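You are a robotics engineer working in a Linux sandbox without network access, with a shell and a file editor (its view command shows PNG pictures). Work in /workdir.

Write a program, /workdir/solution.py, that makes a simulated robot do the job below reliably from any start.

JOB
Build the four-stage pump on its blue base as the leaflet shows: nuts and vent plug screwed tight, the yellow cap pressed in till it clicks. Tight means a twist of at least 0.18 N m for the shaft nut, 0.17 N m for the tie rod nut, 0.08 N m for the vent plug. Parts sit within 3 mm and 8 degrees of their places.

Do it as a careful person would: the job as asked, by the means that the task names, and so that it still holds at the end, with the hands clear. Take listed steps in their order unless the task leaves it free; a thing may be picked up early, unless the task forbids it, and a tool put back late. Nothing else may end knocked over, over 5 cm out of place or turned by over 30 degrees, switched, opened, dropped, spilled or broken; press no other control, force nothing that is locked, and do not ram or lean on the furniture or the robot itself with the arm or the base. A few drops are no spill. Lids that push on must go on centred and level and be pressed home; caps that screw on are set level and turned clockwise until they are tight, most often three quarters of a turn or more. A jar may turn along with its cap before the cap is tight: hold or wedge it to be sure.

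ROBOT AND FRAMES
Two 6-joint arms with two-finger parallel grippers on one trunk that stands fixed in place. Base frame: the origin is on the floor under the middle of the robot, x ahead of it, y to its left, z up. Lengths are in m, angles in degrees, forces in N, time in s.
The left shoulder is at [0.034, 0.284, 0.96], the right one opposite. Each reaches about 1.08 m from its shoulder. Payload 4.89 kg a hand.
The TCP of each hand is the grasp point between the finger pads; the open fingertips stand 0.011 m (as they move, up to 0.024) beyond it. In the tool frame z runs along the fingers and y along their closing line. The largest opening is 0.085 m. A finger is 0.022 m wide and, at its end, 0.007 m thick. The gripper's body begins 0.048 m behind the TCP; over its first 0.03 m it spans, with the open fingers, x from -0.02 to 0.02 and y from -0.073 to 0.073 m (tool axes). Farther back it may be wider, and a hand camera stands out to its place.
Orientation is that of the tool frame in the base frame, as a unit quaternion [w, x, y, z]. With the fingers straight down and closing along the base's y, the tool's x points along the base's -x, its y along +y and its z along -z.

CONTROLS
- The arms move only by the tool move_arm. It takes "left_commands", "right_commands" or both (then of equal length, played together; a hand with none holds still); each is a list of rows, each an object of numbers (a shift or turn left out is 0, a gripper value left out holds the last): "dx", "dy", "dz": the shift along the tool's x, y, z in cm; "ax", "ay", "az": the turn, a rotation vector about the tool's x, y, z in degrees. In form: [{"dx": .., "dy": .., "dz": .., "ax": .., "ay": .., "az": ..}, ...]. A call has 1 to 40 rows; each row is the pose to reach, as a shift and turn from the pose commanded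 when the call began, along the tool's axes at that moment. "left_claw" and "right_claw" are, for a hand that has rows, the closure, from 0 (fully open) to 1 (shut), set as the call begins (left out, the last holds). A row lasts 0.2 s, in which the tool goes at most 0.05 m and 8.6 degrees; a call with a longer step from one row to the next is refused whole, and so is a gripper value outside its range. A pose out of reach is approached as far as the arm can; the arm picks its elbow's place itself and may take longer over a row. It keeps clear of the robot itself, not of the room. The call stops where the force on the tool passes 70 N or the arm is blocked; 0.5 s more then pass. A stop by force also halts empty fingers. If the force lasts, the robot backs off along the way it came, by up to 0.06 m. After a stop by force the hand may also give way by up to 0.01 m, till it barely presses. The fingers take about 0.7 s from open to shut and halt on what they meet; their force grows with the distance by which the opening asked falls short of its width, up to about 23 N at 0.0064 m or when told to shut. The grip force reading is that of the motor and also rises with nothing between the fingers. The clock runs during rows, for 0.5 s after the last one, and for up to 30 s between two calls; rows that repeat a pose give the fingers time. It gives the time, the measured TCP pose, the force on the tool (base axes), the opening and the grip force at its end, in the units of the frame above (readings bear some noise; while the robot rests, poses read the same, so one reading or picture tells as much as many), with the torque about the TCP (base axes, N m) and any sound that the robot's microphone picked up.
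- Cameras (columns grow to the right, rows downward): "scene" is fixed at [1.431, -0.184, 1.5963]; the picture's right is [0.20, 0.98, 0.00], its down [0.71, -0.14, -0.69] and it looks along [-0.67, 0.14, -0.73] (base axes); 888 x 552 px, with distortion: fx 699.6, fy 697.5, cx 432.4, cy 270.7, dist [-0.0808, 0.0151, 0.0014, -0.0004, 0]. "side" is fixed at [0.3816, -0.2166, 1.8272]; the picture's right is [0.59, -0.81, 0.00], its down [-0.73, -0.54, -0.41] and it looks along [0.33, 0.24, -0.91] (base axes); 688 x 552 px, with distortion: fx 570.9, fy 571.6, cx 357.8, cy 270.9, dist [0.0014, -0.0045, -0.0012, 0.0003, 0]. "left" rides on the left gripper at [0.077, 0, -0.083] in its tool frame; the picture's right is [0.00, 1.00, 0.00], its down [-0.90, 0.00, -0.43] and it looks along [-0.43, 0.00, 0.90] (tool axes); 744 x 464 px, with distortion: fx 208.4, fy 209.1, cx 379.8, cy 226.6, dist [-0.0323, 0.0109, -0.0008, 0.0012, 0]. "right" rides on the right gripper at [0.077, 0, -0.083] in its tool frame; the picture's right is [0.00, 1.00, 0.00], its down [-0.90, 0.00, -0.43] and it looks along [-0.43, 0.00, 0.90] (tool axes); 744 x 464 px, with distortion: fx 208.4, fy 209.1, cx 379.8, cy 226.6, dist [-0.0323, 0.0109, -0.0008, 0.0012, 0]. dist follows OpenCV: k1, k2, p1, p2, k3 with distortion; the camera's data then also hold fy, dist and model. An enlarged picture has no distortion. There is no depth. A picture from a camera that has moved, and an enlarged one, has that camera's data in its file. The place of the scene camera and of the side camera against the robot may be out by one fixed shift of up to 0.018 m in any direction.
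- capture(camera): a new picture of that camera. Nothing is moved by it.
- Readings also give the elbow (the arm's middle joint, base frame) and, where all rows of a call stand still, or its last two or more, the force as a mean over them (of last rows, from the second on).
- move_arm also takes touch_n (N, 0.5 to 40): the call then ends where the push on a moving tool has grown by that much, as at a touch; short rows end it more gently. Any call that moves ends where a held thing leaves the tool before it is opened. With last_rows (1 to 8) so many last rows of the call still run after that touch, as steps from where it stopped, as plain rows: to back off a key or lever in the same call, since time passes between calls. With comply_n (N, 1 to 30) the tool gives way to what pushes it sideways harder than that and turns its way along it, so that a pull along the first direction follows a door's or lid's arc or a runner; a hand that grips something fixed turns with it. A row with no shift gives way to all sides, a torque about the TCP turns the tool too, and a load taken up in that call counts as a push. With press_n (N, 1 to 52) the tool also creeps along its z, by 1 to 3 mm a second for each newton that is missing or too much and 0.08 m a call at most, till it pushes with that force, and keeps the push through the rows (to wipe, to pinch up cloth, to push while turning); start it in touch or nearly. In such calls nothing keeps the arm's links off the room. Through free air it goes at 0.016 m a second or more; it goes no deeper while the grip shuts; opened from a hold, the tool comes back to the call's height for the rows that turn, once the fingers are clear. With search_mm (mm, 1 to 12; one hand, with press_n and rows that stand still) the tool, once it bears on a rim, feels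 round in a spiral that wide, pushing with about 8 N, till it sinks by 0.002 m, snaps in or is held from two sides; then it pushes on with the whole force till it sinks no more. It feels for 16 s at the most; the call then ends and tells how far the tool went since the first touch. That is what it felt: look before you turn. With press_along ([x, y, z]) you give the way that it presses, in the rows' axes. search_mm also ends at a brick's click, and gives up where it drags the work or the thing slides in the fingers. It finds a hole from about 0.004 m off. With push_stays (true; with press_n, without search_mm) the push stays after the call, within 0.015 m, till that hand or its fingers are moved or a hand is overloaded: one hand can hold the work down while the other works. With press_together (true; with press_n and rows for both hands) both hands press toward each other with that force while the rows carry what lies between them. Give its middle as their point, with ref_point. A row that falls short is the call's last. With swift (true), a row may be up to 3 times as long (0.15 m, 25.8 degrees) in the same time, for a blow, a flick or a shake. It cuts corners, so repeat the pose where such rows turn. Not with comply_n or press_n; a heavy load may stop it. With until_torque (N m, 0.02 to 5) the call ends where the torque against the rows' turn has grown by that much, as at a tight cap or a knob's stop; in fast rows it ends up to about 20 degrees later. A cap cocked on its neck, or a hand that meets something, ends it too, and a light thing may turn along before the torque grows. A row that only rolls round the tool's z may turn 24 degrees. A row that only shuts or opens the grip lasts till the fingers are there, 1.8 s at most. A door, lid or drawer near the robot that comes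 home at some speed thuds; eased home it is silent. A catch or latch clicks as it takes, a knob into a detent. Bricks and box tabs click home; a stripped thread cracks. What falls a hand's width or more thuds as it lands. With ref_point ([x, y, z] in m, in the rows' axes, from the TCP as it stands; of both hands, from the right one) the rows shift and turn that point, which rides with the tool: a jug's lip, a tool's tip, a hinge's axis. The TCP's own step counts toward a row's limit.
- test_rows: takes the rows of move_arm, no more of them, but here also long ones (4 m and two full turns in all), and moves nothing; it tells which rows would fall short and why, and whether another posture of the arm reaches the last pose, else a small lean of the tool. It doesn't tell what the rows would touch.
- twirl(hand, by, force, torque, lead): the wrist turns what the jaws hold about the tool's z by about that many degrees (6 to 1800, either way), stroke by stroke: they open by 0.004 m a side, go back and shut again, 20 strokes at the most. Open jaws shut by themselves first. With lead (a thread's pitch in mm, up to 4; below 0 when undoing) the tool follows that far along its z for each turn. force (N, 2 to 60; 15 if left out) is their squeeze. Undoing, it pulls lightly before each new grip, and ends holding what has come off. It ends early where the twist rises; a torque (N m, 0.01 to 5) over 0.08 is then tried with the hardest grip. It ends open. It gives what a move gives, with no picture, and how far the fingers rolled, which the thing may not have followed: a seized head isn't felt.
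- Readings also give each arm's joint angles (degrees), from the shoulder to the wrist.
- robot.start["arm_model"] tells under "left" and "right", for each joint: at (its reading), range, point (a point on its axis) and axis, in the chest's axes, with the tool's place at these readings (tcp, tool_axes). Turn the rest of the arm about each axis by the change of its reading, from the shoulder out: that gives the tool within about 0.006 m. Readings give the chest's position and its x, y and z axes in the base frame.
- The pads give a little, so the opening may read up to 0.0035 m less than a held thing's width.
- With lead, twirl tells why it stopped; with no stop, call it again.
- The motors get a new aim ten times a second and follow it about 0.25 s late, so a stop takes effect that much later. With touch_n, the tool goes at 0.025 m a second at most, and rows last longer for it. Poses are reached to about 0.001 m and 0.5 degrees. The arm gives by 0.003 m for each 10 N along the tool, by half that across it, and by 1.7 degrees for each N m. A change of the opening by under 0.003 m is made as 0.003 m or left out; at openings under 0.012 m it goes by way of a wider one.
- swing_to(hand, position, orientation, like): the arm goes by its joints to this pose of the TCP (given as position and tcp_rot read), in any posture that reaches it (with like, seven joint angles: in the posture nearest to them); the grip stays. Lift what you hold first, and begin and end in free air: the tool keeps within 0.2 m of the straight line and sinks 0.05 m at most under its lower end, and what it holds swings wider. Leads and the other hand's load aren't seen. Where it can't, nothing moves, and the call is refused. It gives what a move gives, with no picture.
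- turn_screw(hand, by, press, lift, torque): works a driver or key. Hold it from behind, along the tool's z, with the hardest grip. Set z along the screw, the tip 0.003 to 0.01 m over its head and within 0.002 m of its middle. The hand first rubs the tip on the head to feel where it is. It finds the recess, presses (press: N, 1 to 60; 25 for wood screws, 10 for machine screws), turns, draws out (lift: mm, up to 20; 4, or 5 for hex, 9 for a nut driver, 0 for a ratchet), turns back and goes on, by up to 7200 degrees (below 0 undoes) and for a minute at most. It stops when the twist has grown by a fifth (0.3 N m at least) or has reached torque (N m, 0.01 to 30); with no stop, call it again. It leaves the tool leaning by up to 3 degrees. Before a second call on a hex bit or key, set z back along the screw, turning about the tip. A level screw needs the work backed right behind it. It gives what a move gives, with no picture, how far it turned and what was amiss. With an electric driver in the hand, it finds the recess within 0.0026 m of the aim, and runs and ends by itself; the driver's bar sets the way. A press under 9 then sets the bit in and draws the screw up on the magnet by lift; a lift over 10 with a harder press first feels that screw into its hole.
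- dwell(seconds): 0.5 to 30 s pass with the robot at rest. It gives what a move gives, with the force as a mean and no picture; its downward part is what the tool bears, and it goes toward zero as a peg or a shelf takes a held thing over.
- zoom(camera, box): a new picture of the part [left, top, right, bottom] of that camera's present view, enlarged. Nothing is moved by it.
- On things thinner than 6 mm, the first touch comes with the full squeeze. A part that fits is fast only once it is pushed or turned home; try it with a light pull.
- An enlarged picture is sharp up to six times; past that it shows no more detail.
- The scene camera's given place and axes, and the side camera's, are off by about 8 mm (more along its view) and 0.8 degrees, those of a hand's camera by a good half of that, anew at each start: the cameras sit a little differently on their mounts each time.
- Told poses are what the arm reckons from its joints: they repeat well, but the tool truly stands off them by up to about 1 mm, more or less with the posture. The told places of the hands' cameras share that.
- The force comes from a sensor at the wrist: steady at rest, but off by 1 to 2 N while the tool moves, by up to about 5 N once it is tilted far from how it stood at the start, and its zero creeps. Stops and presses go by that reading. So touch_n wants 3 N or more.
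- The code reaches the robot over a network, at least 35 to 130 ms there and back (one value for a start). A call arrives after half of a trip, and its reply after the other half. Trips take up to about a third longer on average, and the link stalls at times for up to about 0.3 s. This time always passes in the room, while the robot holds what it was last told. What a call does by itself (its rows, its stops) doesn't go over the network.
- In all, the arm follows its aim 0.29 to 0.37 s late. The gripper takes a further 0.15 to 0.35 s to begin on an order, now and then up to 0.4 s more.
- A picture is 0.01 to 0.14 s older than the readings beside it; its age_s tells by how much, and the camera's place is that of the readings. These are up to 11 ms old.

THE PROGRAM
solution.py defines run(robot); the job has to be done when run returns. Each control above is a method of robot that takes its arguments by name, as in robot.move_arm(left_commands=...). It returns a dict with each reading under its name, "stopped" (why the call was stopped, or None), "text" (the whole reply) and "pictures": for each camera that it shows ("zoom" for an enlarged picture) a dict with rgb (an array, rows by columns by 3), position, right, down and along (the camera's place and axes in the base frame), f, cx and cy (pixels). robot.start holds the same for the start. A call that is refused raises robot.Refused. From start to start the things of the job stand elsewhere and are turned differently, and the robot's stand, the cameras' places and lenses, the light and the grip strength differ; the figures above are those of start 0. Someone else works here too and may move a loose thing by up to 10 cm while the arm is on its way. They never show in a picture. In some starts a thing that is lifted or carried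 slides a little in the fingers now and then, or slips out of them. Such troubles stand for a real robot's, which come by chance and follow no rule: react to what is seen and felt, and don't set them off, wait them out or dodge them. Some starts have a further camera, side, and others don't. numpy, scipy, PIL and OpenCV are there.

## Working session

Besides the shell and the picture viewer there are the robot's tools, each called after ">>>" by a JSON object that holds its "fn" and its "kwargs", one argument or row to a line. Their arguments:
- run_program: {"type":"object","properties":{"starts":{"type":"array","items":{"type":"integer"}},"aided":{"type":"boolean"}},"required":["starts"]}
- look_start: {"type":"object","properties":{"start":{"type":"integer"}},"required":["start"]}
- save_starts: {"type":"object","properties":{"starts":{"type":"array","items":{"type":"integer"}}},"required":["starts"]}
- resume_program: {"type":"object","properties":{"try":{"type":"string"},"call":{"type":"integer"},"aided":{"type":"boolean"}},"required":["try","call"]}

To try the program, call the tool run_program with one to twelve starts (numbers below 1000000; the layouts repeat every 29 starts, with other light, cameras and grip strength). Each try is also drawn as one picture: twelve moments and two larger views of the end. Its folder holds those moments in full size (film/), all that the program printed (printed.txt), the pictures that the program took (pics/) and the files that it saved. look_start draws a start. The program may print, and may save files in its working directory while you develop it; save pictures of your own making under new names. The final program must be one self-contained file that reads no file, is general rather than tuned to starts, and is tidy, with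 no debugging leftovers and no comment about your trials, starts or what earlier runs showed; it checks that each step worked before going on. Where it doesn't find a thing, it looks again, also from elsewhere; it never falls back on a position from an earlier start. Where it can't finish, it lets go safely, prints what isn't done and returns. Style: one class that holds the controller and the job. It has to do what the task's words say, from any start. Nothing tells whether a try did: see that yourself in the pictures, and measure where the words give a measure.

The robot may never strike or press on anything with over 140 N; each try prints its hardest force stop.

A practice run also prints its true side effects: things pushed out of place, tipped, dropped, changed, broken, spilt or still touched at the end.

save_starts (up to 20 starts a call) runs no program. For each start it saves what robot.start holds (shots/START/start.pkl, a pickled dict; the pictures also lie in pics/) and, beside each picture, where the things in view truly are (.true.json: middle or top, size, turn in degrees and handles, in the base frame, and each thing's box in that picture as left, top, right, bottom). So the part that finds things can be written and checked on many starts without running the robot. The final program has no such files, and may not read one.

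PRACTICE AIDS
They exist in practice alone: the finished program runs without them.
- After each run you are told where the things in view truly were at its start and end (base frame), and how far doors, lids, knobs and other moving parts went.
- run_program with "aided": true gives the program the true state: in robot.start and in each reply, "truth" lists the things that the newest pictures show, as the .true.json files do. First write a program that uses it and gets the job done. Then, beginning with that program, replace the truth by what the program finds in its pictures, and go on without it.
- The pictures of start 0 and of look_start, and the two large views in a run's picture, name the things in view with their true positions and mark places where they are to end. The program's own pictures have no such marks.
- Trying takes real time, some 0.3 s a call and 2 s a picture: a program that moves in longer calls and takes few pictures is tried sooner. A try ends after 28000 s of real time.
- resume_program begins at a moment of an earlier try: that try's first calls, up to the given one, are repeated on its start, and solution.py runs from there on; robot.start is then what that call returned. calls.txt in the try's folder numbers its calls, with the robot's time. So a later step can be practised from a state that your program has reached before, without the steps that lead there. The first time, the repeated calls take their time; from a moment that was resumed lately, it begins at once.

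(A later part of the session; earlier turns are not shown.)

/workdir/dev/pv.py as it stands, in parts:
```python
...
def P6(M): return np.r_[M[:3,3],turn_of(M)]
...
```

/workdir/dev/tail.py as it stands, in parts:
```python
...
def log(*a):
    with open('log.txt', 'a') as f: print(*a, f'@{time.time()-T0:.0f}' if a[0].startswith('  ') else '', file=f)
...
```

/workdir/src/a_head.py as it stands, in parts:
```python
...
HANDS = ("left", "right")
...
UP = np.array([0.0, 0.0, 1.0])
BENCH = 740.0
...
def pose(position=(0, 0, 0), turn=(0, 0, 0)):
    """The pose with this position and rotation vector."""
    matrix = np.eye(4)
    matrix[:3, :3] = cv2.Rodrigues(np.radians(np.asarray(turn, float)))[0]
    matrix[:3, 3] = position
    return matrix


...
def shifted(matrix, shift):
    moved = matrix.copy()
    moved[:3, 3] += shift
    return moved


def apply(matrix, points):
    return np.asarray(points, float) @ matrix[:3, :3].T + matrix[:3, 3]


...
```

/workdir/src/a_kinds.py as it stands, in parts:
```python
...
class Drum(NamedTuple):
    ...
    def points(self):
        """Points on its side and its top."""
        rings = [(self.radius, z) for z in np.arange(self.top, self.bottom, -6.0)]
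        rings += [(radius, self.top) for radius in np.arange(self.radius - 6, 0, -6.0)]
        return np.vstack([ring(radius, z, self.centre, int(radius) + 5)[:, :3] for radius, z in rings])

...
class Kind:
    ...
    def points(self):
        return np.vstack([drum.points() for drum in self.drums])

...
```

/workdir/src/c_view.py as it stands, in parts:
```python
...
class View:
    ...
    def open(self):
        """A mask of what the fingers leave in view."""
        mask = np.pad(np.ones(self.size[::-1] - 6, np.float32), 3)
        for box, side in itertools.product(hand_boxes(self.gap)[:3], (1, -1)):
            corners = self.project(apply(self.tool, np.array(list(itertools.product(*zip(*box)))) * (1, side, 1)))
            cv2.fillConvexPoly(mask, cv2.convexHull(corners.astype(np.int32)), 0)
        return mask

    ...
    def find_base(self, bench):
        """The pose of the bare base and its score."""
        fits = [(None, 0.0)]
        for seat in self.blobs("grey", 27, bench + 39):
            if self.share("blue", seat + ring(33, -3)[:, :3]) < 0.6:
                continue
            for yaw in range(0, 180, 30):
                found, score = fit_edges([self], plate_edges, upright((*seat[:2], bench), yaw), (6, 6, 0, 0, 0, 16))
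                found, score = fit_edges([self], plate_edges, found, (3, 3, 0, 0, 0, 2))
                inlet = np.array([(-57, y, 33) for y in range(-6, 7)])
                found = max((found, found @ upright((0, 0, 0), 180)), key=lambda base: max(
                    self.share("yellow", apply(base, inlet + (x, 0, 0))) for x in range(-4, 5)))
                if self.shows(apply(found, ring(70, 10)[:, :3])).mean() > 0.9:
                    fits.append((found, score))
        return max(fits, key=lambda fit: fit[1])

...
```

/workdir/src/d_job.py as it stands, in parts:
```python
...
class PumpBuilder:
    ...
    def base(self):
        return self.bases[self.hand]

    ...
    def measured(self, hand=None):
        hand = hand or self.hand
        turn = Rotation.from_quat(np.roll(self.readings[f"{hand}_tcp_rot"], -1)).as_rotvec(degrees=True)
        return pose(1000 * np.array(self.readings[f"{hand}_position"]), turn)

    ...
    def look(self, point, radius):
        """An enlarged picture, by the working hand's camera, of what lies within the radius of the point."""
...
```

```bash
cd /workdir && sed -n 1,330p src/d_job.py
```

```text
# The job

CELL = 4.0
GRID = np.mgrid[500:1400:CELL, -900:900:CELL, BENCH:BENCH + 1].transpose(1, 2, 3, 0)[:, :, 0]
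YAWS = range(-130, 131, 10)
LEANS = (0, 2, 4, 7, 10, 14, 18, 22, 26, 30, 34, 38, 42)
PLAY = 14.0    # by how much the fingers open wider than a loose part
SNUG = 8.0     # the same, for a part on the pump
NARROW = 17.0  # the opening of a hand that only looks or feels
CARRY = 50.0   # fingertips and loads travel this high, over the tallest loose part
STROKE = 330.0  # how far the wrist turns between two grips


class Hitch(Exception):
    """Something did not go as planned, and the step has to be taken up again."""


class Slip(Hitch):
    """The part has left the fingers."""


class Plan(NamedTuple):
    """One carry: the tool's poses at its two ends."""
    hand: str
    part: Part
    take: np.ndarray
    leave: np.ndarray


class PumpBuilder:
    """Controls the robot and does the job. One hand works at a time, while the other is parked."""

    def __init__(self, robot):
        self.robot = robot
        self.readings = dict(robot.start)
        self.lenses = {name: (picture["f"], (picture["cx"], picture["cy"]), np.array(picture["rgb"].shape[1::-1]))
                       for name, picture in robot.start["pictures"].items()}
        self.hand = HANDS[1]
        self.aims = {hand: self.measured(hand) for hand in HANDS}  # the poses last commanded
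        self.grips = {hand: [] for hand in HANDS}                  # readings of each tool from its told camera
        self.mounts = {hand: np.eye(4) for hand in HANDS}          # each camera's true pose from its told one
        self.benches = dict.fromkeys(HANDS, BENCH)                 # the bench's height, as each arm reckons it
        self.bases = {}                                            # the base's pose, likewise
        self.mat = np.zeros(GRID.shape[:2], bool)
        self.fixtures = np.zeros((0, 3))                           # points on all that is fixed to the bench
        self.loose, self.fitted = [], []
        self.held = None                                           # its pose is in the tool's frame

    @property
    def aim(self):
        return self.aims[self.hand]

    @property
    def bench(self):
        return self.benches[self.hand]

    @property
    def base(self):
        return self.bases[self.hand]

    @property
    def gap(self):
        return 1000 * self.readings[f"{self.hand}_finger_gap"]

    @property
    def force(self):
        return np.array(self.readings[f"{self.hand}_force"])

    def measured(self, hand=None):
        hand = hand or self.hand
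        turn = Rotation.from_quat(np.roll(self.readings[f"{hand}_tcp_rot"], -1)).as_rotvec(degrees=True)
        return pose(1000 * np.array(self.readings[f"{hand}_position"]), turn)

    # Moving

    def call(self, control, **arguments):
        reply = getattr(self.robot, control)(**arguments)
        self.readings.update(reply)
        return reply

    def send(self, rows, gap=None, **options):
        """Plays rows of shifts and turns on the working hand. Returns whether a touch or a twist ended them."""
        options[f"{self.hand}_commands"] = [dict(zip(("dx", "dy", "dz", "ax", "ay", "az"), row))
                                            for row in np.divide(rows, (10, 10, 10, 1, 1, 1)).tolist()]
        if gap is not None:
            options[f"{self.hand}_claw"] = float(np.clip(1 - gap / 85, 0, 1))
        stopped = self.call("move_arm", **options)["stopped"] or ""
        start, end, now = self.aim, self.aim @ pose(rows[-1][:3], rows[-1][3:]), self.measured()
        if "on the row's line" in stopped:
            way = end[:3, 3] - start[:3, 3]
            end = shifted(end, way * ((now - end)[:3, 3] @ way) / (way @ way))
        miss = np.linalg.inv(end) @ now
        astray = np.linalg.norm(miss[:3, 3]) > 5
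        # Readings scatter round the commanded pose, so that is taken to lie halfway to them.
        self.aims[self.hand] = now if astray or "measured one" in stopped else end @ pose(miss[:3, 3] / 2,
                                                                                         turn_of(miss) / 2)
        if self.held and ("left the tool" in stopped or self.gap < 3):
            raise Slip("it slipped out of the fingers")
        if "asked" in stopped:
            return True
        if stopped or "out of reach" in self.readings["text"] and astray:
            raise Hitch(stopped or "the arm fell short")
        return False

    def move(self, *goals, stride=45.0, **options):
        """Moves the working hand through the goals. Returns whether a touch ended the move."""
        way = []
        for a, b in itertools.pairwise(map(coordinates, (self.aim, *goals))):
            count = int(max(np.linalg.norm(b[:3] - a[:3]) / stride, np.linalg.norm(b[3:] - a[3:]) / 8)) + 1
            way += [tool_pose(*point) for point in np.linspace(a, b, count + 1)[1:]]
        while way:
            steps = (np.linalg.inv(self.aim) @ tool for tool in way[:40])
            rows = list(itertools.takewhile(lambda row: np.linalg.norm(row[3:]) < 165,
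                                            (np.append(step[:3, 3], turn_of(step)) for step in steps)))
            if self.send(rows, **options):
                return True
            del way[:len(rows)]
        return False

    def grip(self, gap):
        self.send(np.zeros((1, 6)), gap)

    def roll(self, angle, position, stride=23.9, **options):
        """Turns the hand clockwise round its own axis while it goes to the position."""
        end = np.append(apply(np.linalg.inv(self.aim), position), (0, 0, angle))
        return self.send(np.linspace(0, end, int(abs(angle) / stride) + 2)[1:], **options)

    def route(self, goal, via, obstacles):
        """Poses that lead to the goal by way of a point, high enough to clear everything, and their cost."""
        start, end = coordinates(self.aim), coordinates(goal)
        line = [start]
        for a, b in itertools.pairwise((start, np.append(via, (start + end)[2:] / 2), end)):
            count = int(max(np.linalg.norm(b[:2] - a[:2]) / 22, np.linalg.norm(b[3:] - a[3:]) / 7.5)) + 1
            line += list(np.linspace(a, b, count + 1)[1:])
        load = self.held and apply(self.held.pose, self.held.kind.points)
        lowest = self.bench + CARRY + fingertip(self.gap) + (self.held.kind.grip if self.held else 0)
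        heights, cost = [], 0.0
        for x, y, z, yaw, lean in line:
            if self.held:
                z = end[2] if np.hypot(*(self.base[:2, 3] - (x, y))) < 110 else lowest
                cost += 40 * np.any(np.hypot(*(obstacles[:, :2] - (x, y)).T) < self.held.kind.radius + 12)
            for z in max(z, lowest) + np.arange(0, 200, 12):
                tool = within_reach(self.hand, tool_pose(x, y, z, yaw, lean))
                if clearance(self.hand, tool, self.gap, obstacles, load) > 6:
                    break
            else:
                cost += 1e4
            heights.append(z)
        heights = maximum_filter1d(heights, 3)
        heights = np.minimum(np.maximum.accumulate(heights), np.maximum.accumulate(heights[::-1])[::-1])
        poses = [within_reach(self.hand, tool_pose(x, y, z, yaw, lean))
                 for (x, y, _, yaw, lean), z in zip(line, heights)] + [goal]
        cost += sum(np.linalg.norm(a[:3, 3] - b[:3, 3]) for a, b in itertools.pairwise([self.aim] + poses))
        return cost, poses

    def travel(self, goal, gap=None):
        """Takes the hand to a pose over the bench. Loads are carried low, and over bare mat where that is near."""
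        goal, obstacles = within_reach(self.hand, goal), self.obstacles()
        middle = (self.aim[:2, 3] + goal[:2, 3]) / 2
        routes = [self.route(goal, middle, obstacles)]
        if apart(self.aim, goal) > 100 and (self.held or routes[0][0] > 1e4):
            spots = self.free_spots(40)
            vias = {tuple(spots[np.hypot(*(spots - middle - shift).T).argmin()])
                    for shift in itertools.product((-160, -70, 0, 70), (-80, 0, 80)) if len(spots)}
            routes += [self.route(goal, via, obstacles) for via in vias]
        self.move(*min(routes, key=lambda route: route[0])[1])
        if gap is not None and abs(gap - self.gap) > 3:
            self.grip(gap)

    def park(self):
        self.travel(tool_pose(560, 520 * SIDE[self.hand], 1020, 0, 0))

    def use(self, hand):
        if hand != self.hand:
            self.park()
            self.hand = hand

    # Looking

    def look(self, point, radius):
        """An enlarged picture, by the working hand's camera, of what lies within the radius of the point."""
        camera = self.measured() @ pose((77, 0, -83), (0, -25.5, 0)) @ pose(turn=(0, 0, 90))
        local = apply(np.linalg.inv(camera), point)
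        focal, centre, size = self.lenses[self.hand]
        half = size * np.clip(focal * radius / local[2] / size[1], 0.085, 0.27)
        middle = np.clip(focal * local[:2] / local[2] + centre, half, size - half)
        reply = self.call("zoom", camera=self.hand, box=[int(edge) for edge in (*(middle - half), *(middle + half))])
        view = View(reply["pictures"]["zoom"], self.mounts[self.hand], self.measured(), self.gap)
        # The camera's pose is told with less noise than the tool's, so the tool is placed by the camera.
        self.grips[self.hand].append(np.linalg.inv(view.told) @ view.tool)
        view.tool = view.told @ np.mean(self.grips[self.hand], axis=0)
        return view

    def overlook(self, x, y, yaw=0.0):
        """A wide picture of the bench round a point, from high up."""
        point = np.array([x, y, self.bench])
        for lean in range(0, 45, 5):
            tool = tool_pose(*point, yaw, lean) @ pose((0, 0, -270 / np.cos(np.radians(lean))))
            if arm_line(self.hand, tool)[1] > 0:
                break
        self.travel(tool, NARROW)
        return self.look(point, 220)

    def note(self, view):
        """Brings the list of loose parts up to date with a picture. Returns the parts found in it."""
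        def gone(part):
            return view.share("mat", apply(part.pose, ring(*part.kind.face)[:, :3])) > 0.7

        self.loose = [part for part in self.loose if not gone(part)]
        found = []
        for part in view.find_parts(self.bench):
            if np.all(np.abs(apply(np.linalg.inv(self.base), part.pose[:3, 3])) < np.add(PLATE, 6)):
                continue
            rivals = [other for other in self.loose
                      if apart(other.pose, part.pose) < 0.8 * (other.kind.radius + part.kind.radius)]
            if all(other.kind is part.kind or other.score < part.score for other in rivals):
                part.score = max(other.score for other in rivals + [part])
                self.loose = [other for other in self.loose if other not in rivals] + [part]
                found.append(part)
        return found

    def survey(self):
        """Looks over the bench with both hands: calibrates their cameras and finds the base and the parts."""
        views = {}
        for hand in HANDS:
            self.use(hand)
            views[hand] = [self.overlook(x, y * SIDE[hand], yaw * SIDE[hand]) for x, y, yaw in (
                (760, 300, 80), (760, 470, 0), (990, 440, 0), (990, 150, 0), (760, 130, 0), (760, 300, -80))]
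            self.calibrate(views[hand])
        base, score = max((view.find_base(self.bench) for view in sum(views.values(), [])), key=lambda fit: fit[1])
        if score < 0.4:
            raise Hitch("the base is not to be seen")
        self.bases = dict.fromkeys(HANDS, base)
        self.chart(sum(views.values(), []))
        for hand in reversed(HANDS):
            self.use(hand)
            self.feel_bench()
            self.calibrate(views[hand] + self.close_views())
            self.measure_base()

    def calibrate(self, views):
        """Finds the camera's true place on the hand, from parts that show in several pictures."""
        marks, sightings = [], []
        for view in views:
            for part in view.find_parts(self.bench):
                if part.score > 0.6:
                    marks.append(part)
                    mark = next(number for number, other in enumerate(marks)
                                if other.kind is part.kind and apart(other.pose, part.pose) < 25)
                    face = apply(part.pose, (0, 0, part.kind.face[1]))
                    sightings.append((mark, view, view.project(face), face[2]))
        if not sightings:
            return
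        numbers = np.array([sighting[0] for sighting in sightings])
        same = numbers[:, None] == numbers

        def misses(change):
            self.mounts[self.hand][:] = pose(change[:3], change[3:])
            places = np.array([view.ground(pixel, height)[:2] for _, view, pixel, height in sightings])
            scatter = places - same @ places / same.sum(axis=1, keepdims=True)
            return np.r_[scatter.ravel() / 0.25, change[:3] / 6, change[3:] / 0.6]

        misses(least_squares(misses, np.zeros(6), loss="soft_l1").x)

    def close_views(self):
        """Pictures of one large part from close by, with the hand turned round it."""
        mark = min(self.loose, key=lambda part: np.hypot(*(part.pose[:2, 3] - (720, 300 * SIDE[self.hand])))
                   - 300 * part.score - 4 * min(part.kind.radius, 25) - 3 * min(apart(part.pose, self.base), 170))
        views = []
        for yaw in (100, 0, -100):
            tool = tool_pose(*mark.pose[:2, 3], self.bench + CARRY + 25, yaw * SIDE[self.hand], 0)
            if clearance(self.hand, within_reach(self.hand, tool), 60, self.obstacles()) > 6:
                self.travel(tool, 60)
                views.append(self.look(mark.pose[:3, 3], 80))
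        return views

    def feel_bench(self):
        """Measures the bench's height by touching bare mat with the fingertips."""
        spot = min(self.free_spots(40), key=lambda spot: np.hypot(*(spot - (760, 300 * SIDE[self.hand])))
                   - 3 * min(np.hypot(*(spot - self.base[:2, 3])), 170))
        touch = tool_pose(*spot, self.bench + fingertip(NARROW), 0, 0)
        self.travel(shifted(touch, CARRY * UP), NARROW)
        if self.move(shifted(touch, -10 * UP), stride=4, touch_n=4):
            self.benches[self.hand] = self.aim[2, 3] - fingertip(self.gap)

    def measure_base(self):
        """Measures the base from close above it, with the working hand turned three ways."""
        views = []
        for yaw in (-70, 0, 70):
            self.travel(self.base @ tool_pose(0, 0, 210, yaw * SIDE[self.hand], 0), 85)
            views.append(self.look(apply(self.base, (0, 0, 110)), 90))
        start = shifted(self.base, (self.bench - self.base[2, 3]) * UP)
        self.bases[self.hand] = fit_edges(views, base_edges, start, (4, 4, 0, 0, 0, 2))[0]

    def chart(self, views):
        """Maps the parts, the bare mat, and what else stands on it: low things in its midst, the leaflet behind."""
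        for view in views:
            self.note(view)
            green = cv2.blur(sample(view.colours["mat"], view.project(GRID)), (3, 3)) > 0.75
            self.mat |= binary_opening(green, iterations=2)
        for part in self.loose:
            self.mat |= np.linalg.norm(GRID - part.pose[:3, 3], axis=2) < part.kind.points[:, 1].max() + 8
        low = GRID[binary_opening(binary_fill_holes(self.mat) & ~self.mat, np.ones((5, 5)))]
        low = low[np.any(np.abs(apply(np.linalg.inv(self.base), low)) > np.add(PLATE, 25), axis=1)]
        hidden = binary_opening(~self.mat, np.ones((25, 1))) & (GRID[..., 0] > self.base[0, 3] + 80)
        edge = GRID[1:][hidden[1:] & self.mat[:-1]][::3]
        leaflet = [edge + (0.25 * height, 0, height) for height in range(4, 290, 12)]
        self.fixtures = np.vstack([low + 16 * UP, low + 8 * UP, *leaflet, apply(self.base, base_points())])

    # Planning

    def obstacles(self, but=None):
        parts = [part for part in self.loose + self.fitted if part is not but]
        return np.vstack([self.fixtures] + [apply(part.pose, part.kind.points) for part in parts])

    def free_spots(self, radius):
        """Points of the mat with nothing within the radius."""
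        free = self.mat.astype(np.uint8)
        cells = np.rint((self.obstacles()[:, :2] - GRID[0, 0, :2]) / CELL).astype(int)
        free[tuple(np.clip(cells, 0, np.array(free.shape) - 1).T)] = 0
        room = CELL * cv2.distanceTransform(free, cv2.DIST_L2, 5)
        return GRID[::4, ::4, :2][room[::4, ::4] > radius]

    @staticmethod
    def roomy(hand, tools, kind, play, obstacles, needed=2.0):
        """Those of the poses that the open hand can take without touching anything, the roomiest first."""
        rated = []
        for tool in tools:
            if abs(yaw_of(tool)) < max(YAWS) + 3 and arm_line(hand, tool)[1] > 0:
                tips = apply(tool, [(x, 0, fingertip(2 * kind.radius)) for x in (-11, 11)])[:, 2].min()
```

```bash
cd /workdir && sed -n 330,600p src/d_job.py; cat dev/make.py dev/tail.py dev/x1.py dev/pv.py dev/ev5.py
```

```text
                tips = apply(tool, [(x, 0, fingertip(2 * kind.radius)) for x in (-11, 11)])[:, 2].min()
                room = min(clearance(hand, tool, 2 * kind.radius + play, obstacles[obstacles[:, 2] > tips]), 8)
                if room > needed:
                    rated.append((room - abs(yaw_of(tool)) / 200, tool))
        return [tool for _, tool in sorted(rated, key=lambda rating: -rating[0])]

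    def takes(self, hand, part, lean, yaws=range(0, 360, 10)):
        """The poses in which the hand can take a loose part."""
        tools = [part.pose @ grasp(part.kind, yaw, lean) for yaw in yaws]
        tools = [tool for tool in tools if arm_line(hand, shifted(tool, CARRY * UP))[1] > 0]
        return tools and self.roomy(hand, tools, part.kind, PLAY, self.obstacles(part))

    def leaves(self, hand, step, lean):
        """The poses in which the hand can let go of the step's part: at its seat or, where the palm would
        meet the shaft's end, as far down the shaft as it gets."""
        seat = self.bases[hand] @ pose(step.seat)
        tools = [seat @ grasp(step.kind, yaw, lean) for yaw in YAWS if step.kind is not HEAD or abs(yaw) >= 50]
        tools = [tool for tool in tools if arm_line(hand, shifted(tool, (step.entry + 5 - step.seat[2]) * UP))[1] > 0]
        obstacles = self.obstacles()
        for lift in np.arange(0, max(1, 88 - step.seat[2]), 4):
            if found := self.roomy(hand, [shifted(tool, lift * UP) for tool in tools], step.kind, SNUG, obstacles, 3):
                return found
        return []

    def direct_plan(self, step, parts, leaves):
        """A carry of one of the parts straight to its seat, with the hand as upright as may be."""
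        for (hand, lean), ends in leaves.items():
            for part in parts:
                for end in ends if step.kind is HEAD else ends[:1]:
                    yaws = [yaw_of(end) - yaw_of(self.bases[hand])] if step.kind is HEAD else range(0, 360, 10)
                    for take in self.takes(hand, part, lean, yaws):
                        return Plan(hand, part, take, end)
        return None

    def relay_plan(self, step, parts, leaves):
        """A carry of one of the parts to a free spot from which it can go straight to its seat."""
        spots = self.free_spots(step.kind.points[:, 1].max() + 26)
        for lean, part, hand in itertools.product(LEANS, parts, HANDS):
            for take in self.takes(hand, part, lean)[:1]:
                hold = np.linalg.inv(part.pose) @ take
                near = [spot for spot in spots if all(
                    arm_line(arm, tool_pose(*spot, BENCH + 90, 0, tilt))[1] > 12
                    for arm, tilt in ((hand, lean), next(iter(leaves))))]
                near.sort(key=lambda spot: sum(np.hypot(*(spot - end[:2, 3])) for end in (part.pose, self.base))
                          + 300 * (np.hypot(*(spot - self.base[:2, 3])) < 130))
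                for spot in near[:25]:
                    tools = [upright((*spot, self.benches[hand]), yaw) @ hold for yaw in range(0, 360, 15)]
                    for end in self.roomy(hand, tools, step.kind, PLAY, self.obstacles(part), 6)[::4]:
                        if arm_line(hand, shifted(end, CARRY * UP))[1] > 0 and self.direct_plan(
                                step, [Part(part.kind, end @ np.linalg.inv(hold))], leaves):
                            return Plan(hand, part, take, end)
        return None

    # Handling

    def candidates(self, kind):
        """The loose parts of a kind, the surest first. Searches the bench if none is known."""
        places = itertools.product((0, 50), HANDS, (760, 990), (130, 460))
        while not any(part.kind is kind for part in self.loose):
            yaw, hand, x, y = next(places, [None] * 4)
            if not hand:
                raise Hitch("none is to be seen")
            self.use(hand)
            self.note(self.overlook(x, y * SIDE[hand], -yaw * SIDE[hand]))
        wanted = sum(step.kind is kind for step in STEPS[len(self.fitted):])
        return sorted((part for part in self.loose if part.kind is kind), key=lambda part: -part.score)[:wanted]

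    def pick(self, plan):
        """Looks at the part again from close by, and takes it."""
        kind, gap = plan.part.kind, 2 * plan.part.kind.radius + PLAY
        self.use(plan.hand)
        self.travel(shifted(plan.take, CARRY * UP), gap)
        seen = self.note(self.look(plan.part.pose[:3, 3], 85))
        part = next((part for part in seen if part.kind is kind and apart(part.pose, plan.part.pose) < 12), None)
        if not part:
            self.loose = [other for other in self.loose if other is not plan.part]
            self.note(self.overlook(*plan.part.pose[:2, 3]))
            raise Hitch("it is no longer where it was")
        if kind is not HEAD:
            part.pose[:3, :3] = plan.part.pose[:3, :3]
        take = part.pose @ np.linalg.inv(plan.part.pose) @ plan.take
        self.move(shifted(take, (kind.height + 8) * UP))
        if self.move(take, touch_n=8):
            raise Hitch("the fingers met something")
        self.grip(0)
        if abs(self.gap - 2 * kind.radius + 1) > 3:
            self.grip(gap)
            raise Hitch("the fingers did not close on it")
        self.loose.remove(part)
        if kind is not HEAD:
            part.pose = upright(part.pose[:3, 3], yaw_of(take))
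        view = self.look(apply(part.pose, (0, 0, kind.face[1])), kind.points[:, 1].max() + 10)
        part = view.fit_part(kind, part.pose, (2, 2, 0, 0, 0, 3 * (kind is HEAD)))
        self.held = Part(kind, np.linalg.inv(view.tool) @ part.pose)

    def check_held(self):
        pass

    def release(self, play):
        """Opens the fingers. Returns the part where it was let go."""
        part, self.held = Part(self.held.kind, self.measured() @ self.held.pose), None
        self.grip(2 * part.kind.radius + play)
        return part

    def set_down(self, leave):
        """Sets the held part on the mat."""
        self.travel(shifted(leave, CARRY * UP))
        self.check_held()
        self.move(shifted(leave, -0.5 * UP), touch_n=5)
        self.loose.append(self.release(PLAY))

    def find_seat(self, step, leave):
        """The seat's pose. The head has some play on the stack, so its ports are measured afresh."""
        seat = self.base @ pose(step.seat)
        if port := {PLUG: VENT, CAP: PORT}.get(step.kind):
            mouth = ring(port.radius, step.entry - step.seat[2])
            self.travel(shifted(leave, 35 * UP), 50)
            seat = fit_edges([self.look(seat[:3, 3], 30)], lambda eye: mouth, seat, (2.5, 2.5, 0, 0, 0, 0))[0]
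        return seat

    def insert(self, step, seat, leave):
        """Brings the held part over its seat, lowers it as far as it goes, and lets go."""
        depth = (leave @ self.held.pose)[2, 3]
        self.travel(shifted(leave, (self.bench + step.entry + 8 - depth) * UP))
        self.check_held()
        x, y, z, yaw, lean = coordinates(leave)
        if step.kind is HEAD:
            leave = tool_pose(x, y, z, yaw + wrapped(yaw_of(seat) - yaw_of(leave @ self.held.pose)), lean)
        goal = shifted(leave, (*seat[:2, 3], depth - 0.5) - (leave @ self.held.pose)[:3, 3])
        self.move(shifted(goal, (self.bench + step.entry + 4 - depth) * UP))
        for _ in range(5):
            if not self.move(goal, stride=4, touch_n=5):
                break
            foot = (self.measured() @ self.held.pose)[2, 3] - self.bench
            if foot < max(step.seat[2] + step.rest, depth - self.bench) + 1.2:
                break
            if foot > step.entry - 1.5:
                self.send(np.zeros((3, 6)), press_n=6, search_mm=4, press_along=(-self.aim[2, :3]).tolist())
                self.aims[self.hand] = self.measured()
            goal[:2, 3] = self.measured()[:2, 3]
            self.move(shifted(goal, (self.aim[2, 3] - goal[2, 3]) * UP))
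        else:
            raise Hitch("it does not go on")
        self.release(SNUG)

    def seated(self, step):
        """The step's part as it shows near its seat, and how far it stands over the seat."""
        seat = self.base @ pose(step.seat)
        view = self.look(apply(seat, (0, 0, step.kind.face[1])), step.kind.points[:, 1].max() + 15)
        where, support = fit_edges([view], step.kind.edges, seat, (1.5, 1.5, 4, 0, 0, 0))
        return Part(step.kind, where, support), where[2, 3] - seat[2, 3]

    def turn(self, step, centre, angle, torque, stride=23.9):
        """One stroke: winds the open hand back, grips, and turns the part. Returns whether the twist rose
        to the torque. The centre is the TCP's place at the end of the stroke."""
        lead = step.pitch * angle / 360 * UP
        self.roll(SIDE[self.hand] * self.readings[f"{self.hand}_joint angles"][-1] - angle / 2, centre + lead)
        self.grip(0)
        if abs(self.gap - 2 * step.kind.radius) > 3:
            self.grip(2 * step.kind.radius + SNUG)
            raise Hitch("the fingers did not close on it")
        reached = self.roll(angle, centre, stride, until_torque=torque)
        self.grip(2 * step.kind.radius + SNUG)
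        return reached

    def unwind(self):
        self.roll(SIDE[self.hand] * self.readings[f"{self.hand}_joint angles"][-1], self.aim[:3, 3])

    def run_down(self, step, centre):
        """Screws a part down to its seat, without force."""
        for _ in range(int(np.ceil(360 * step.rest / step.pitch / STROKE))):
            if self.turn(step, centre, STROKE, 0.12):
                break

    def tighten(self, step, centre):
        """Turns a part until the twist is felt to pass what is asked, and then on for a margin."""
        if not any(self.turn(step, centre, STROKE, step.torque + 0.02, 12) for _ in range(5)):
            raise Hitch("it does not come tight")
        self.turn(step, centre, 240, step.torque + 0.13, 8)

    def press(self, step, seat):
        """Presses the cap with shut fingers, harder each time, until it clicks."""
        top = shifted(seat, step.kind.height * UP)
        x, y, _, yaw, lean = coordinates(self.aim)
        self.move(shifted(self.aim, 20 * UP))
        self.grip(0)
        self.travel(top @ tool_pose(0, 0, 10, yaw, lean) @ pose((0, 0, -fingertip(0))))
        self.move(shifted(self.aim, -15 * UP), stride=4, touch_n=4)
        for force in (25, 38, 52):
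            self.send(np.zeros((6, 6)), press_n=force)
            if "heard" in self.readings["text"]:
                break
        self.aims[self.hand] = shifted(self.measured(), -0.3 * self.force[2] * UP)
        self.move(shifted(self.measured(), 25 * UP))

    def finish(self, step, seat, leave):
        centre = leave[:3, 3] + seat[:3, 3] - apply(self.base, step.seat)
        if step.torque:
            self.run_down(step, centre)
            if step.kind is not ROD_NUT:
                self.tighten(step, centre)
            self.unwind()
        if step.kind is CAP:
            self.press(step, seat)
            self.grip(50)
        self.seated(step)
        self.fitted.append(Part(step.kind, seat))
        if step.kind is ROD_NUT and self.fitted[-2].kind is ROD_NUT:
            first, second = STEPS[len(self.fitted) - 2:len(self.fitted)]
            for nut in (second, first, second):
                self.travel(shifted(leave, apply(self.base, nut.seat) - seat[:3, 3] + 20 * UP))
                self.move(shifted(leave, apply(self.base, nut.seat) - seat[:3, 3] + UP), touch_n=8)
                self.tighten(nut, self.aim[:3, 3] - UP)
                self.unwind()

    def attempt(self, step):
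        leans = LEANS[:4] if step.rest else LEANS[:8]
        hands = sorted(HANDS, key=lambda hand: hand != self.hand)
        leaves = {(hand, lean): ends for lean in leans for hand in hands if (ends := self.leaves(hand, step, lean))}
        if not leaves:
            raise Hitch("no hand reaches its place")
        parts = self.candidates(step.kind)
        if plan := self.direct_plan(step, parts, leaves):
            self.use(plan.hand)
            seat = self.find_seat(step, plan.leave)
            self.pick(plan)
            self.insert(step, seat, plan.leave)
            self.finish(step, seat, plan.leave)
        elif plan := self.relay_plan(step, parts, leaves):
            self.pick(plan)
            self.set_down(plan.leave)
        else:
            raise Hitch("no hand can take it")

    def build(self):
        if not self.bases:
            self.survey()
        while len(self.fitted) < len(STEPS):
            count = len(self.fitted)
            for _ in range(8):
                try:
                    self.attempt(STEPS[count])
                except Slip as hitch:
                    self.held = None
                    self.note(self.overlook(*self.aim[:2, 3]))
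                except Hitch as hitch:
                    if self.held or "none" in str(hitch):
                        return
                if len(self.fitted) > count:
                    break
            else:
                return
        self.park()
"""make.py [final | extra.py [try call]]"""
import sys,glob,pickle,gzip,zlib,base64
src='\n\n'.join(open(f).read().rstrip('\n')+'\n' for f in sorted(glob.glob('/workdir/src/*.py')))
a=sys.argv[1:]
if a[:1]==['final']: src+='\n\ndef run(robot):\n    PumpBuilder(robot).build()\n'
else:
    src+=open('/workdir/dev/tail.py').read()
    if a and a[0]!='-': src+=open(a[0]).read()
    if len(a)>2:
        st=pickle.load(gzip.open(f'/workdir/runs/{a[1]}/states.pkl.gz'))[int(a[2])]
        src+=f'RESUME={base64.b64encode(zlib.compress(st))!r}\n'
compile(src,'solution.py','exec')
open('/workdir/solution.py','w').write(src)


# ---------------------------------------------------------------- development harness
import pickle, time, traceback, sys, os
np.set_printoptions(precision=2, suppress=True, linewidth=200)
LOG = []; T0 = time.time()
def log(*a):
    with open('log.txt', 'a') as f: print(*a, f'@{time.time()-T0:.0f}' if a[0].startswith('  ') else '', file=f)
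def P6(M): return np.r_[M[:3, 3], turn_of(M)]
class Dev(PumpBuilder):
    n = 0; npic = 0
    def call(self, control, **k):
        o = super().call(control, **k); self.n += 1; h = self.hand
        who = [f.name for f in traceback.extract_stack()[:-1] if f.name not in ('move', 'call', 'look', 'travel', 'grip', 'wrapper')][-1]
        extra = [l for l in o['text'].split('\n') if not l.startswith(('left_', 'right_', 'chest', 't:', 'right joints', 'left joints'))]
        if control == 'zoom':
            pic = dict(o['pictures']['zoom']); self.npic += 1
            cv2.imwrite(f'v{self.n:03d}.jpg', pic.pop('rgb')[..., ::-1], [cv2.IMWRITE_JPEG_QUALITY, 96, cv2.IMWRITE_JPEG_SAMPLING_FACTOR, cv2.IMWRITE_JPEG_SAMPLING_FACTOR_444]) if SAVE else pic.pop('rgb')
            LOG.append(dict(pic, n=self.n, k=self.npic, who=who, hand=h, tool=self.measured(), mount=self.mounts[h].copy(), bench=self.bench, step=len(self.fitted), base=self.bases.get(h), gap=self.gap,
                            held=self.held and (self.held.kind.name, self.held.pose.copy()), truth=o.get('truth')))
            log(f'  {self.n} {who} zoom')
        else:
            opts = {a: (round(b, 2) if isinstance(b, float) else b) for a, b in k.items() if not a.endswith('commands')}
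            log(f"  {self.n} t{o['t']} {who} {control} {h[0]} {len(k.get(h + '_commands', []))} {opts} {coordinates(self.measured())} F{o[h + '_force']} T{o[h + '_wrist_torque']} gap {self.gap:.1f}", *extra)
        return o
    def keep(self):
        st = {k: v for k, v in self.__dict__.items() if k not in ('robot', 'readings')}
        def enc(v):
            if isinstance(v, Part): return ('Part', dict(v.__dict__, kind=v.kind.name))
            if isinstance(v, list): return [enc(x) for x in v]
            if isinstance(v, Kind): return ('Kind', v.name)
            return v
        STATES[self.n] = pickle.dumps({k: enc(v) for k, v in st.items()})
    def load(self, path, n):
        def dec(v):
            if isinstance(v, tuple) and v[0] == 'Part': return Part(**dict(v[1], kind=next(k for k in KINDS if k.name == v[1]['kind'])))
            if isinstance(v, tuple) and v[0] == 'Kind': return next(k for k in KINDS if k.name == v[1])
            if isinstance(v, list): return [dec(x) for x in v]
            return v
        import zlib, base64
        self.__dict__.update({k: dec(v) for k, v in pickle.loads(zlib.decompress(base64.b64decode(path))).items()})
    def attempt(self, step):
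        self.keep(); t = time.process_time()
        log(f'STEP {len(self.fitted)} {step.kind.name} at call {self.n}')
        try: return super().attempt(step)
        except Hitch as e:
            log('HITCH', len(self.fitted), step.kind.name, 'call', self.n, e); raise
        finally: log(f'   cpu {time.process_time() - t:.1f}')
    def pick(self, plan):
        log('PLAN', plan.hand, plan.part.kind.name, P6(plan.part.pose), f'{plan.part.score:.2f}', 'take', coordinates(plan.take), 'leave', coordinates(plan.leave))
        return super().pick(plan)
    def survey(self):
        super().survey()
        for h in HANDS: log('CAL', h, P6(self.mounts[h]), f'bench {self.benches[h]:.2f}', 'base', P6(self.bases[h]))
        log('LOOSE', [(p.kind.name, *p.pose[:2, 3].round().tolist(), round(p.score, 2)) for p in sorted(self.loose, key=lambda p: p.kind.name)])
STATES = {}
SAVE = False
RESUME = None
def run(robot):
    d = Job(robot)
    try:
        if RESUME: d.load(RESUME, 0)
        d.build()
    except Exception:
        traceback.print_exc(file=sys.stdout); log(traceback.format_exc())
    finally:
        import gzip
        pickle.dump(LOG, open('views.pkl', 'wb')); pickle.dump(STATES, gzip.open('states.pkl.gz', 'wb'))
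        print('fitted', len(d.fitted), 'calls', d.n, 't', d.readings['t'], 'cpu', round(time.process_time()))
Job = Dev
class Job(Dev):
    def check_held(self):
        old=self.held.pose.copy(); tool=self.measured(); kind=self.held.kind; where=tool@old
        view=self.look(apply(where,(0,0,kind.face[1])),kind.radius+14)
        for sp in ((3,3,0,0,0,0),(3,3,3,0,0,0)):
            p=view.fit_part(kind,where,sp); log('HELD',old[:3,3],(np.linalg.inv(tool)@p.pose)[:3,3]-old[:3,3],round(p.score,2))
    def verify(self,step):
        seat=self.base@pose(step.seat); view=self.look(seat[:3,3],step.kind.radius+30)
        for sp in ((0,0,6,0,0,0),(3,3,0,0,0,0),(3,3,4,0,0,0)):
            p=view.fit_part(step.kind,seat,sp); log('SEAT',p.pose[:3,3]-seat[:3,3],round(p.score,2))
    def scene(self,P,mag=6):
        p=SCENE or self.robot.start['pictures']['scene']; R=np.array([p['right'],p['down'],p['along']]); q=R@(P/1e3-p['position']); u,v=p['f']*q[:2]/q[2]+(p['cx'],p['cy'])
        self.call('zoom',camera='scene',box=[int(u-444/mag),int(v-276/mag),int(u+444/mag),int(v+276/mag)])
    def finish(self,step):
        foot=(self.measured()@self.held.pose)[2,3]-self.bench
        log('FOOT',round(foot,1),'seat',step.seat[2],'entry',step.entry)
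        if step.torque:
            self.keep(); P=apply(self.base,step.seat)+10*UP; self.scene(P)
            for i in range(6):
                o=self.call('twirl',hand=self.hand,by=1800 if i else 360,lead=step.pitch,torque=step.torque*1.3); self.scene(P)
                if o['stopped'] or 'twist' in o['text']: break
            self.aims[self.hand]=self.measured()
        super().finish(step)
        if len(self.fitted)>12: self.scene(apply(self.base,step.seat)+10*UP); self.keep()
SCENE=None
"""helpers to look at a run's views"""
import sys,pickle,glob,json,time,os
sys.path.insert(0,'/workdir/dev')
exec('\n'.join(open(f).read() for f in sorted(glob.glob('/workdir/src/*.py'))))
from mont import mont
np.set_printoptions(precision=2,suppress=True,linewidth=200)
KIND={k.name:k for k in KINDS}
def P6(M): return np.r_[M[:3,3],turn_of(M)]
def views(run):
    L=pickle.load(open(f'/workdir/runs/{run}/views.pkl','rb'));fs=sorted(glob.glob(f'/workdir/runs/{run}/pics/*zoom*.png'))
    for l in L:
        j=f'/workdir/runs/{run}/v{l["n"]:03d}.jpg'
        l['file']=j if os.path.exists(j) else fs[l['k']-1] if l['k']<=len(fs) else None
    return {l['n']:l for l in L}
def V(l):
    return View(dict(l,rgb=cv2.imread(l['file'])[...,::-1]),l['mount'],l['tool'],l['gap'])
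def draw(l,v,pts,im=None,col=(0,0,255)):
    im=cv2.imread(l['file']) if im is None else im
    for p in v.project(pts): cv2.circle(im,(int(round(p[0]*8)),int(round(p[1]*8))),8,col,-1,cv2.LINE_AA,3)
    return im
if __name__=='__main__':
    L=views(sys.argv[1]);ns=[int(a) for a in sys.argv[4:]]
    mont([L[n]['file'] for n in ns],'/tmp/m.png',int(sys.argv[2]),int(sys.argv[3]),[f"{n} {L[n]['who']}" for n in ns])
from pv import *
from collections import defaultdict
def truth(i):
    th={}
    for f in glob.glob(f'/workdir/shots/{i}/pics/*.true.json'):
        for t in json.load(open(f))['things']: th[tuple(t['centre'])]=t
    return list(th.values())
def tcp(c):
    h=c['cam'];q=c['st'][h+'_tcp_rot'];return pose(np.array(c['st'][h+'_position'])*1e3,Rotation.from_quat(q[1:]+q[:1]).as_rotvec(degrees=True))
def V7(c): return View(c,np.eye(4),tcp(c),c['st'][c['cam']+'_finger_gap']*1e3)
if __name__=='__main__':
  G=defaultdict(list);F=defaultdict(list);M=defaultdict(list);t0=time.time();n=0
  for i in (0,3,5,8,11,12,16,18):
    T=truth(i);bs=[]
    for j,c in enumerate(pickle.load(open(f'runs/007_start{i}/shots.pkl','rb'))):
        if c['tag']!='survey':continue
        v=V7(c);ps=v.find_parts(740);n+=1
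        b,s=v.find_base(740)
        if b is not None: bs.append((*b[:2,3].round().tolist(),round(yaw_of(b)),round(s,2)))
        for p in ps:
            t=min(T,key=lambda t:np.linalg.norm(np.array(t['centre'][:2])*1e3-p.pose[:2,3])); d=np.linalg.norm(np.array(t['centre'][:2])*1e3-p.pose[:2,3])
            if d<20 and p.kind.name in t['name']: G[p.kind.name].append(p.score)
            elif d>20 and p.kind in(CAP,PLUG): G[p.kind.name].append(p.score)
            else: F[p.kind.name,t['name'] if d<35 else '-'].append(p.score)
        for t in T:
            P=np.array(t['centre'])*1e3
            if v.shows(P+ring(t['size'][0]*500+10,0)[:,:3]).all() and not any(p.kind.name in t['name'] and np.linalg.norm(P[:2]-p.pose[:2,3])<20 for p in ps): M[t['name']].append((i,j))
    print(i,bs)
  for k,x in G.items():print('good',k,len(x),np.percentile(x,[0,10,50,100]).round(2))
  for k,x in F.items():print('false',k,len(x),np.percentile(x,[0,50,90,100]).round(2))
  print(dict(M),(time.time()-t0)/n)
```

View /workdir/start0/pics/000_scene.png

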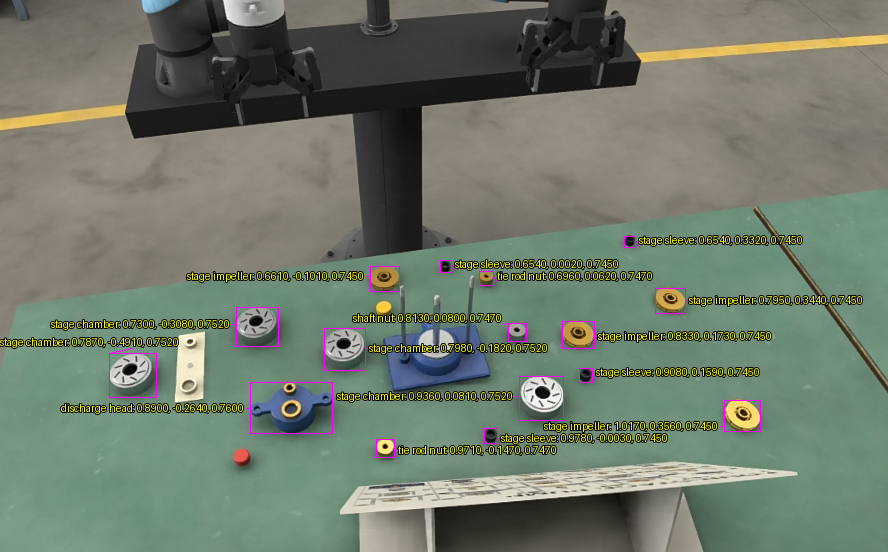

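```bash
cd /workdir && python3 - <<'E'
import re
s=open('src/c_view.py').read()
s=s.replace("""                found, score = fit_edges([self], plate_edges, found, (3, 3, 0, 0, 0, 2))
""","""                found, score = fit_edges([self], plate_edges, found, (3, 3, 8, 0, 0, 2))
""")
s=s.replace("""        return found




def fit_edges""","""        return found


def fit_edges""")
open('src/c_view.py','w').write(s)
s=open('src/d_job.py').read()
s=s.replace("""        self.bases = dict.fromkeys(HANDS, base)
""","""        self.bases = dict.fromkeys(HANDS, shifted(base, (BENCH - base[2, 3]) * UP))
""")
open('src/d_job.py','w').write(s)
E
cat > dev/x1.py <<'E'
class Job(Dev):
    def tr(self,name,near):
        T=[t for t in (self.readings.get('truth') or {}).get('things',[]) if name in t['name']] if isinstance(self.readings.get('truth'),dict) else [t for t in (self.readings.get('truth') or []) if name in t['name']]
        if not T: return None
        t=min(T,key=lambda t:np.linalg.norm(np.array(t['centre'])*1e3-near))
        return t['centre'],t.get('tilt'),t.get('foot_top_z')
    def check_held(self):
        old=self.held.pose.copy(); kind=self.held.kind
        view=self.look(apply(self.measured()@old,(0,0,kind.face[1])),kind.points[:,1].max()+12); where=view.tool@old
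        for sp in ((3,3,0,0,0,0),(3,3,3,0,0,0),(3,1,3,0,6,0)):
            p,s=fit_edges([view],kind.edges,where,sp); log('HELD',old[:3,3],P6(np.linalg.inv(where)@p),round(s,2))
        try: log('   truth',self.tr(kind.name,where[:3,3]),where[:3,3])
        except Exception as e: log('   truth?',e)
    def seated(self,step):
        p,dz=super().seated(step); log('SEAT',p.pose[:3,3]-apply(self.base,step.seat),round(p.score,2)); return p,dz
    def finish(self,step,seat,leave):
        log('FOOT',round((self.measured()-leave)[2,3],1))
        super().finish(step,seat,leave)
E
python3 dev/make.py dev/x1.py && cd /workdir && time python3 dev/ev5.py
```

```text
0 [(841.0, -53.0, 0, 0.79), (837.0, -48.0, 0, 0.88)]
3 [(838.0, 52.0, 0, 0.89), (838.0, 52.0, 0, 0.7)]
5 [(838.0, 53.0, 0, 0.84), (837.0, 55.0, -1, 0.63)]
8 [(833.0, 49.0, 0, 0.9), (843.0, 48.0, -1, 0.78)]
11 [(885.0, 147.0, 0, 0.89), (886.0, 148.0, 0, 0.92)]
12 [(831.0, 43.0, 1, 0.85), (833.0, 50.0, 0, 0.78)]
16 [(836.0, 49.0, 0, 0.9), (829.0, 47.0, -1, 0.69)]
18 [(876.0, 100.0, 0, 0.86), (872.0, 102.0, 1, 0.69)]
good impeller 109 [0.47 0.85 0.92 1.  ]
good sleeve 110 [0.6  0.73 0.95 1.  ]
good shaft nut 29 [0.63 0.66 0.74 0.94]
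good tie rod nut 57 [0.52 0.73 0.82 0.97]
good cap 31 [0.68 0.77 0.89 1.  ]
good chamber 89 [0.48 0.61 0.88 1.  ]
good discharge head 18 [0.47 0.49 0.7  0.84]
good vent plug 25 [0.78 0.81 0.98 1.  ]
false ('tie rod nut', '-') 2 [0.45 0.45 0.45 0.45]
false ('impeller', '-') 1 [0.49 0.49 0.49 0.49]
false ('chamber', '-') 3 [0.45 0.54 0.55 0.55]
false ('tie rod nut', 'stage impeller') 1 [0.45 0.45 0.45 0.45]
false ('shaft nut', 'stage chamber') 1 [0.53 0.53 0.53 0.53]
{'stage impeller': [(3, 1)], 'tie rod nut': [(3, 1), (3, 2), (3, 9), (3, 9)], 'stage chamber': [(8, 7), (8, 10), (11, 8)], 'discharge head': [(18, 10)]} 0.3961973910530408
real	0m38.351s
user	1m6.882s
sys	0m0.663s
```

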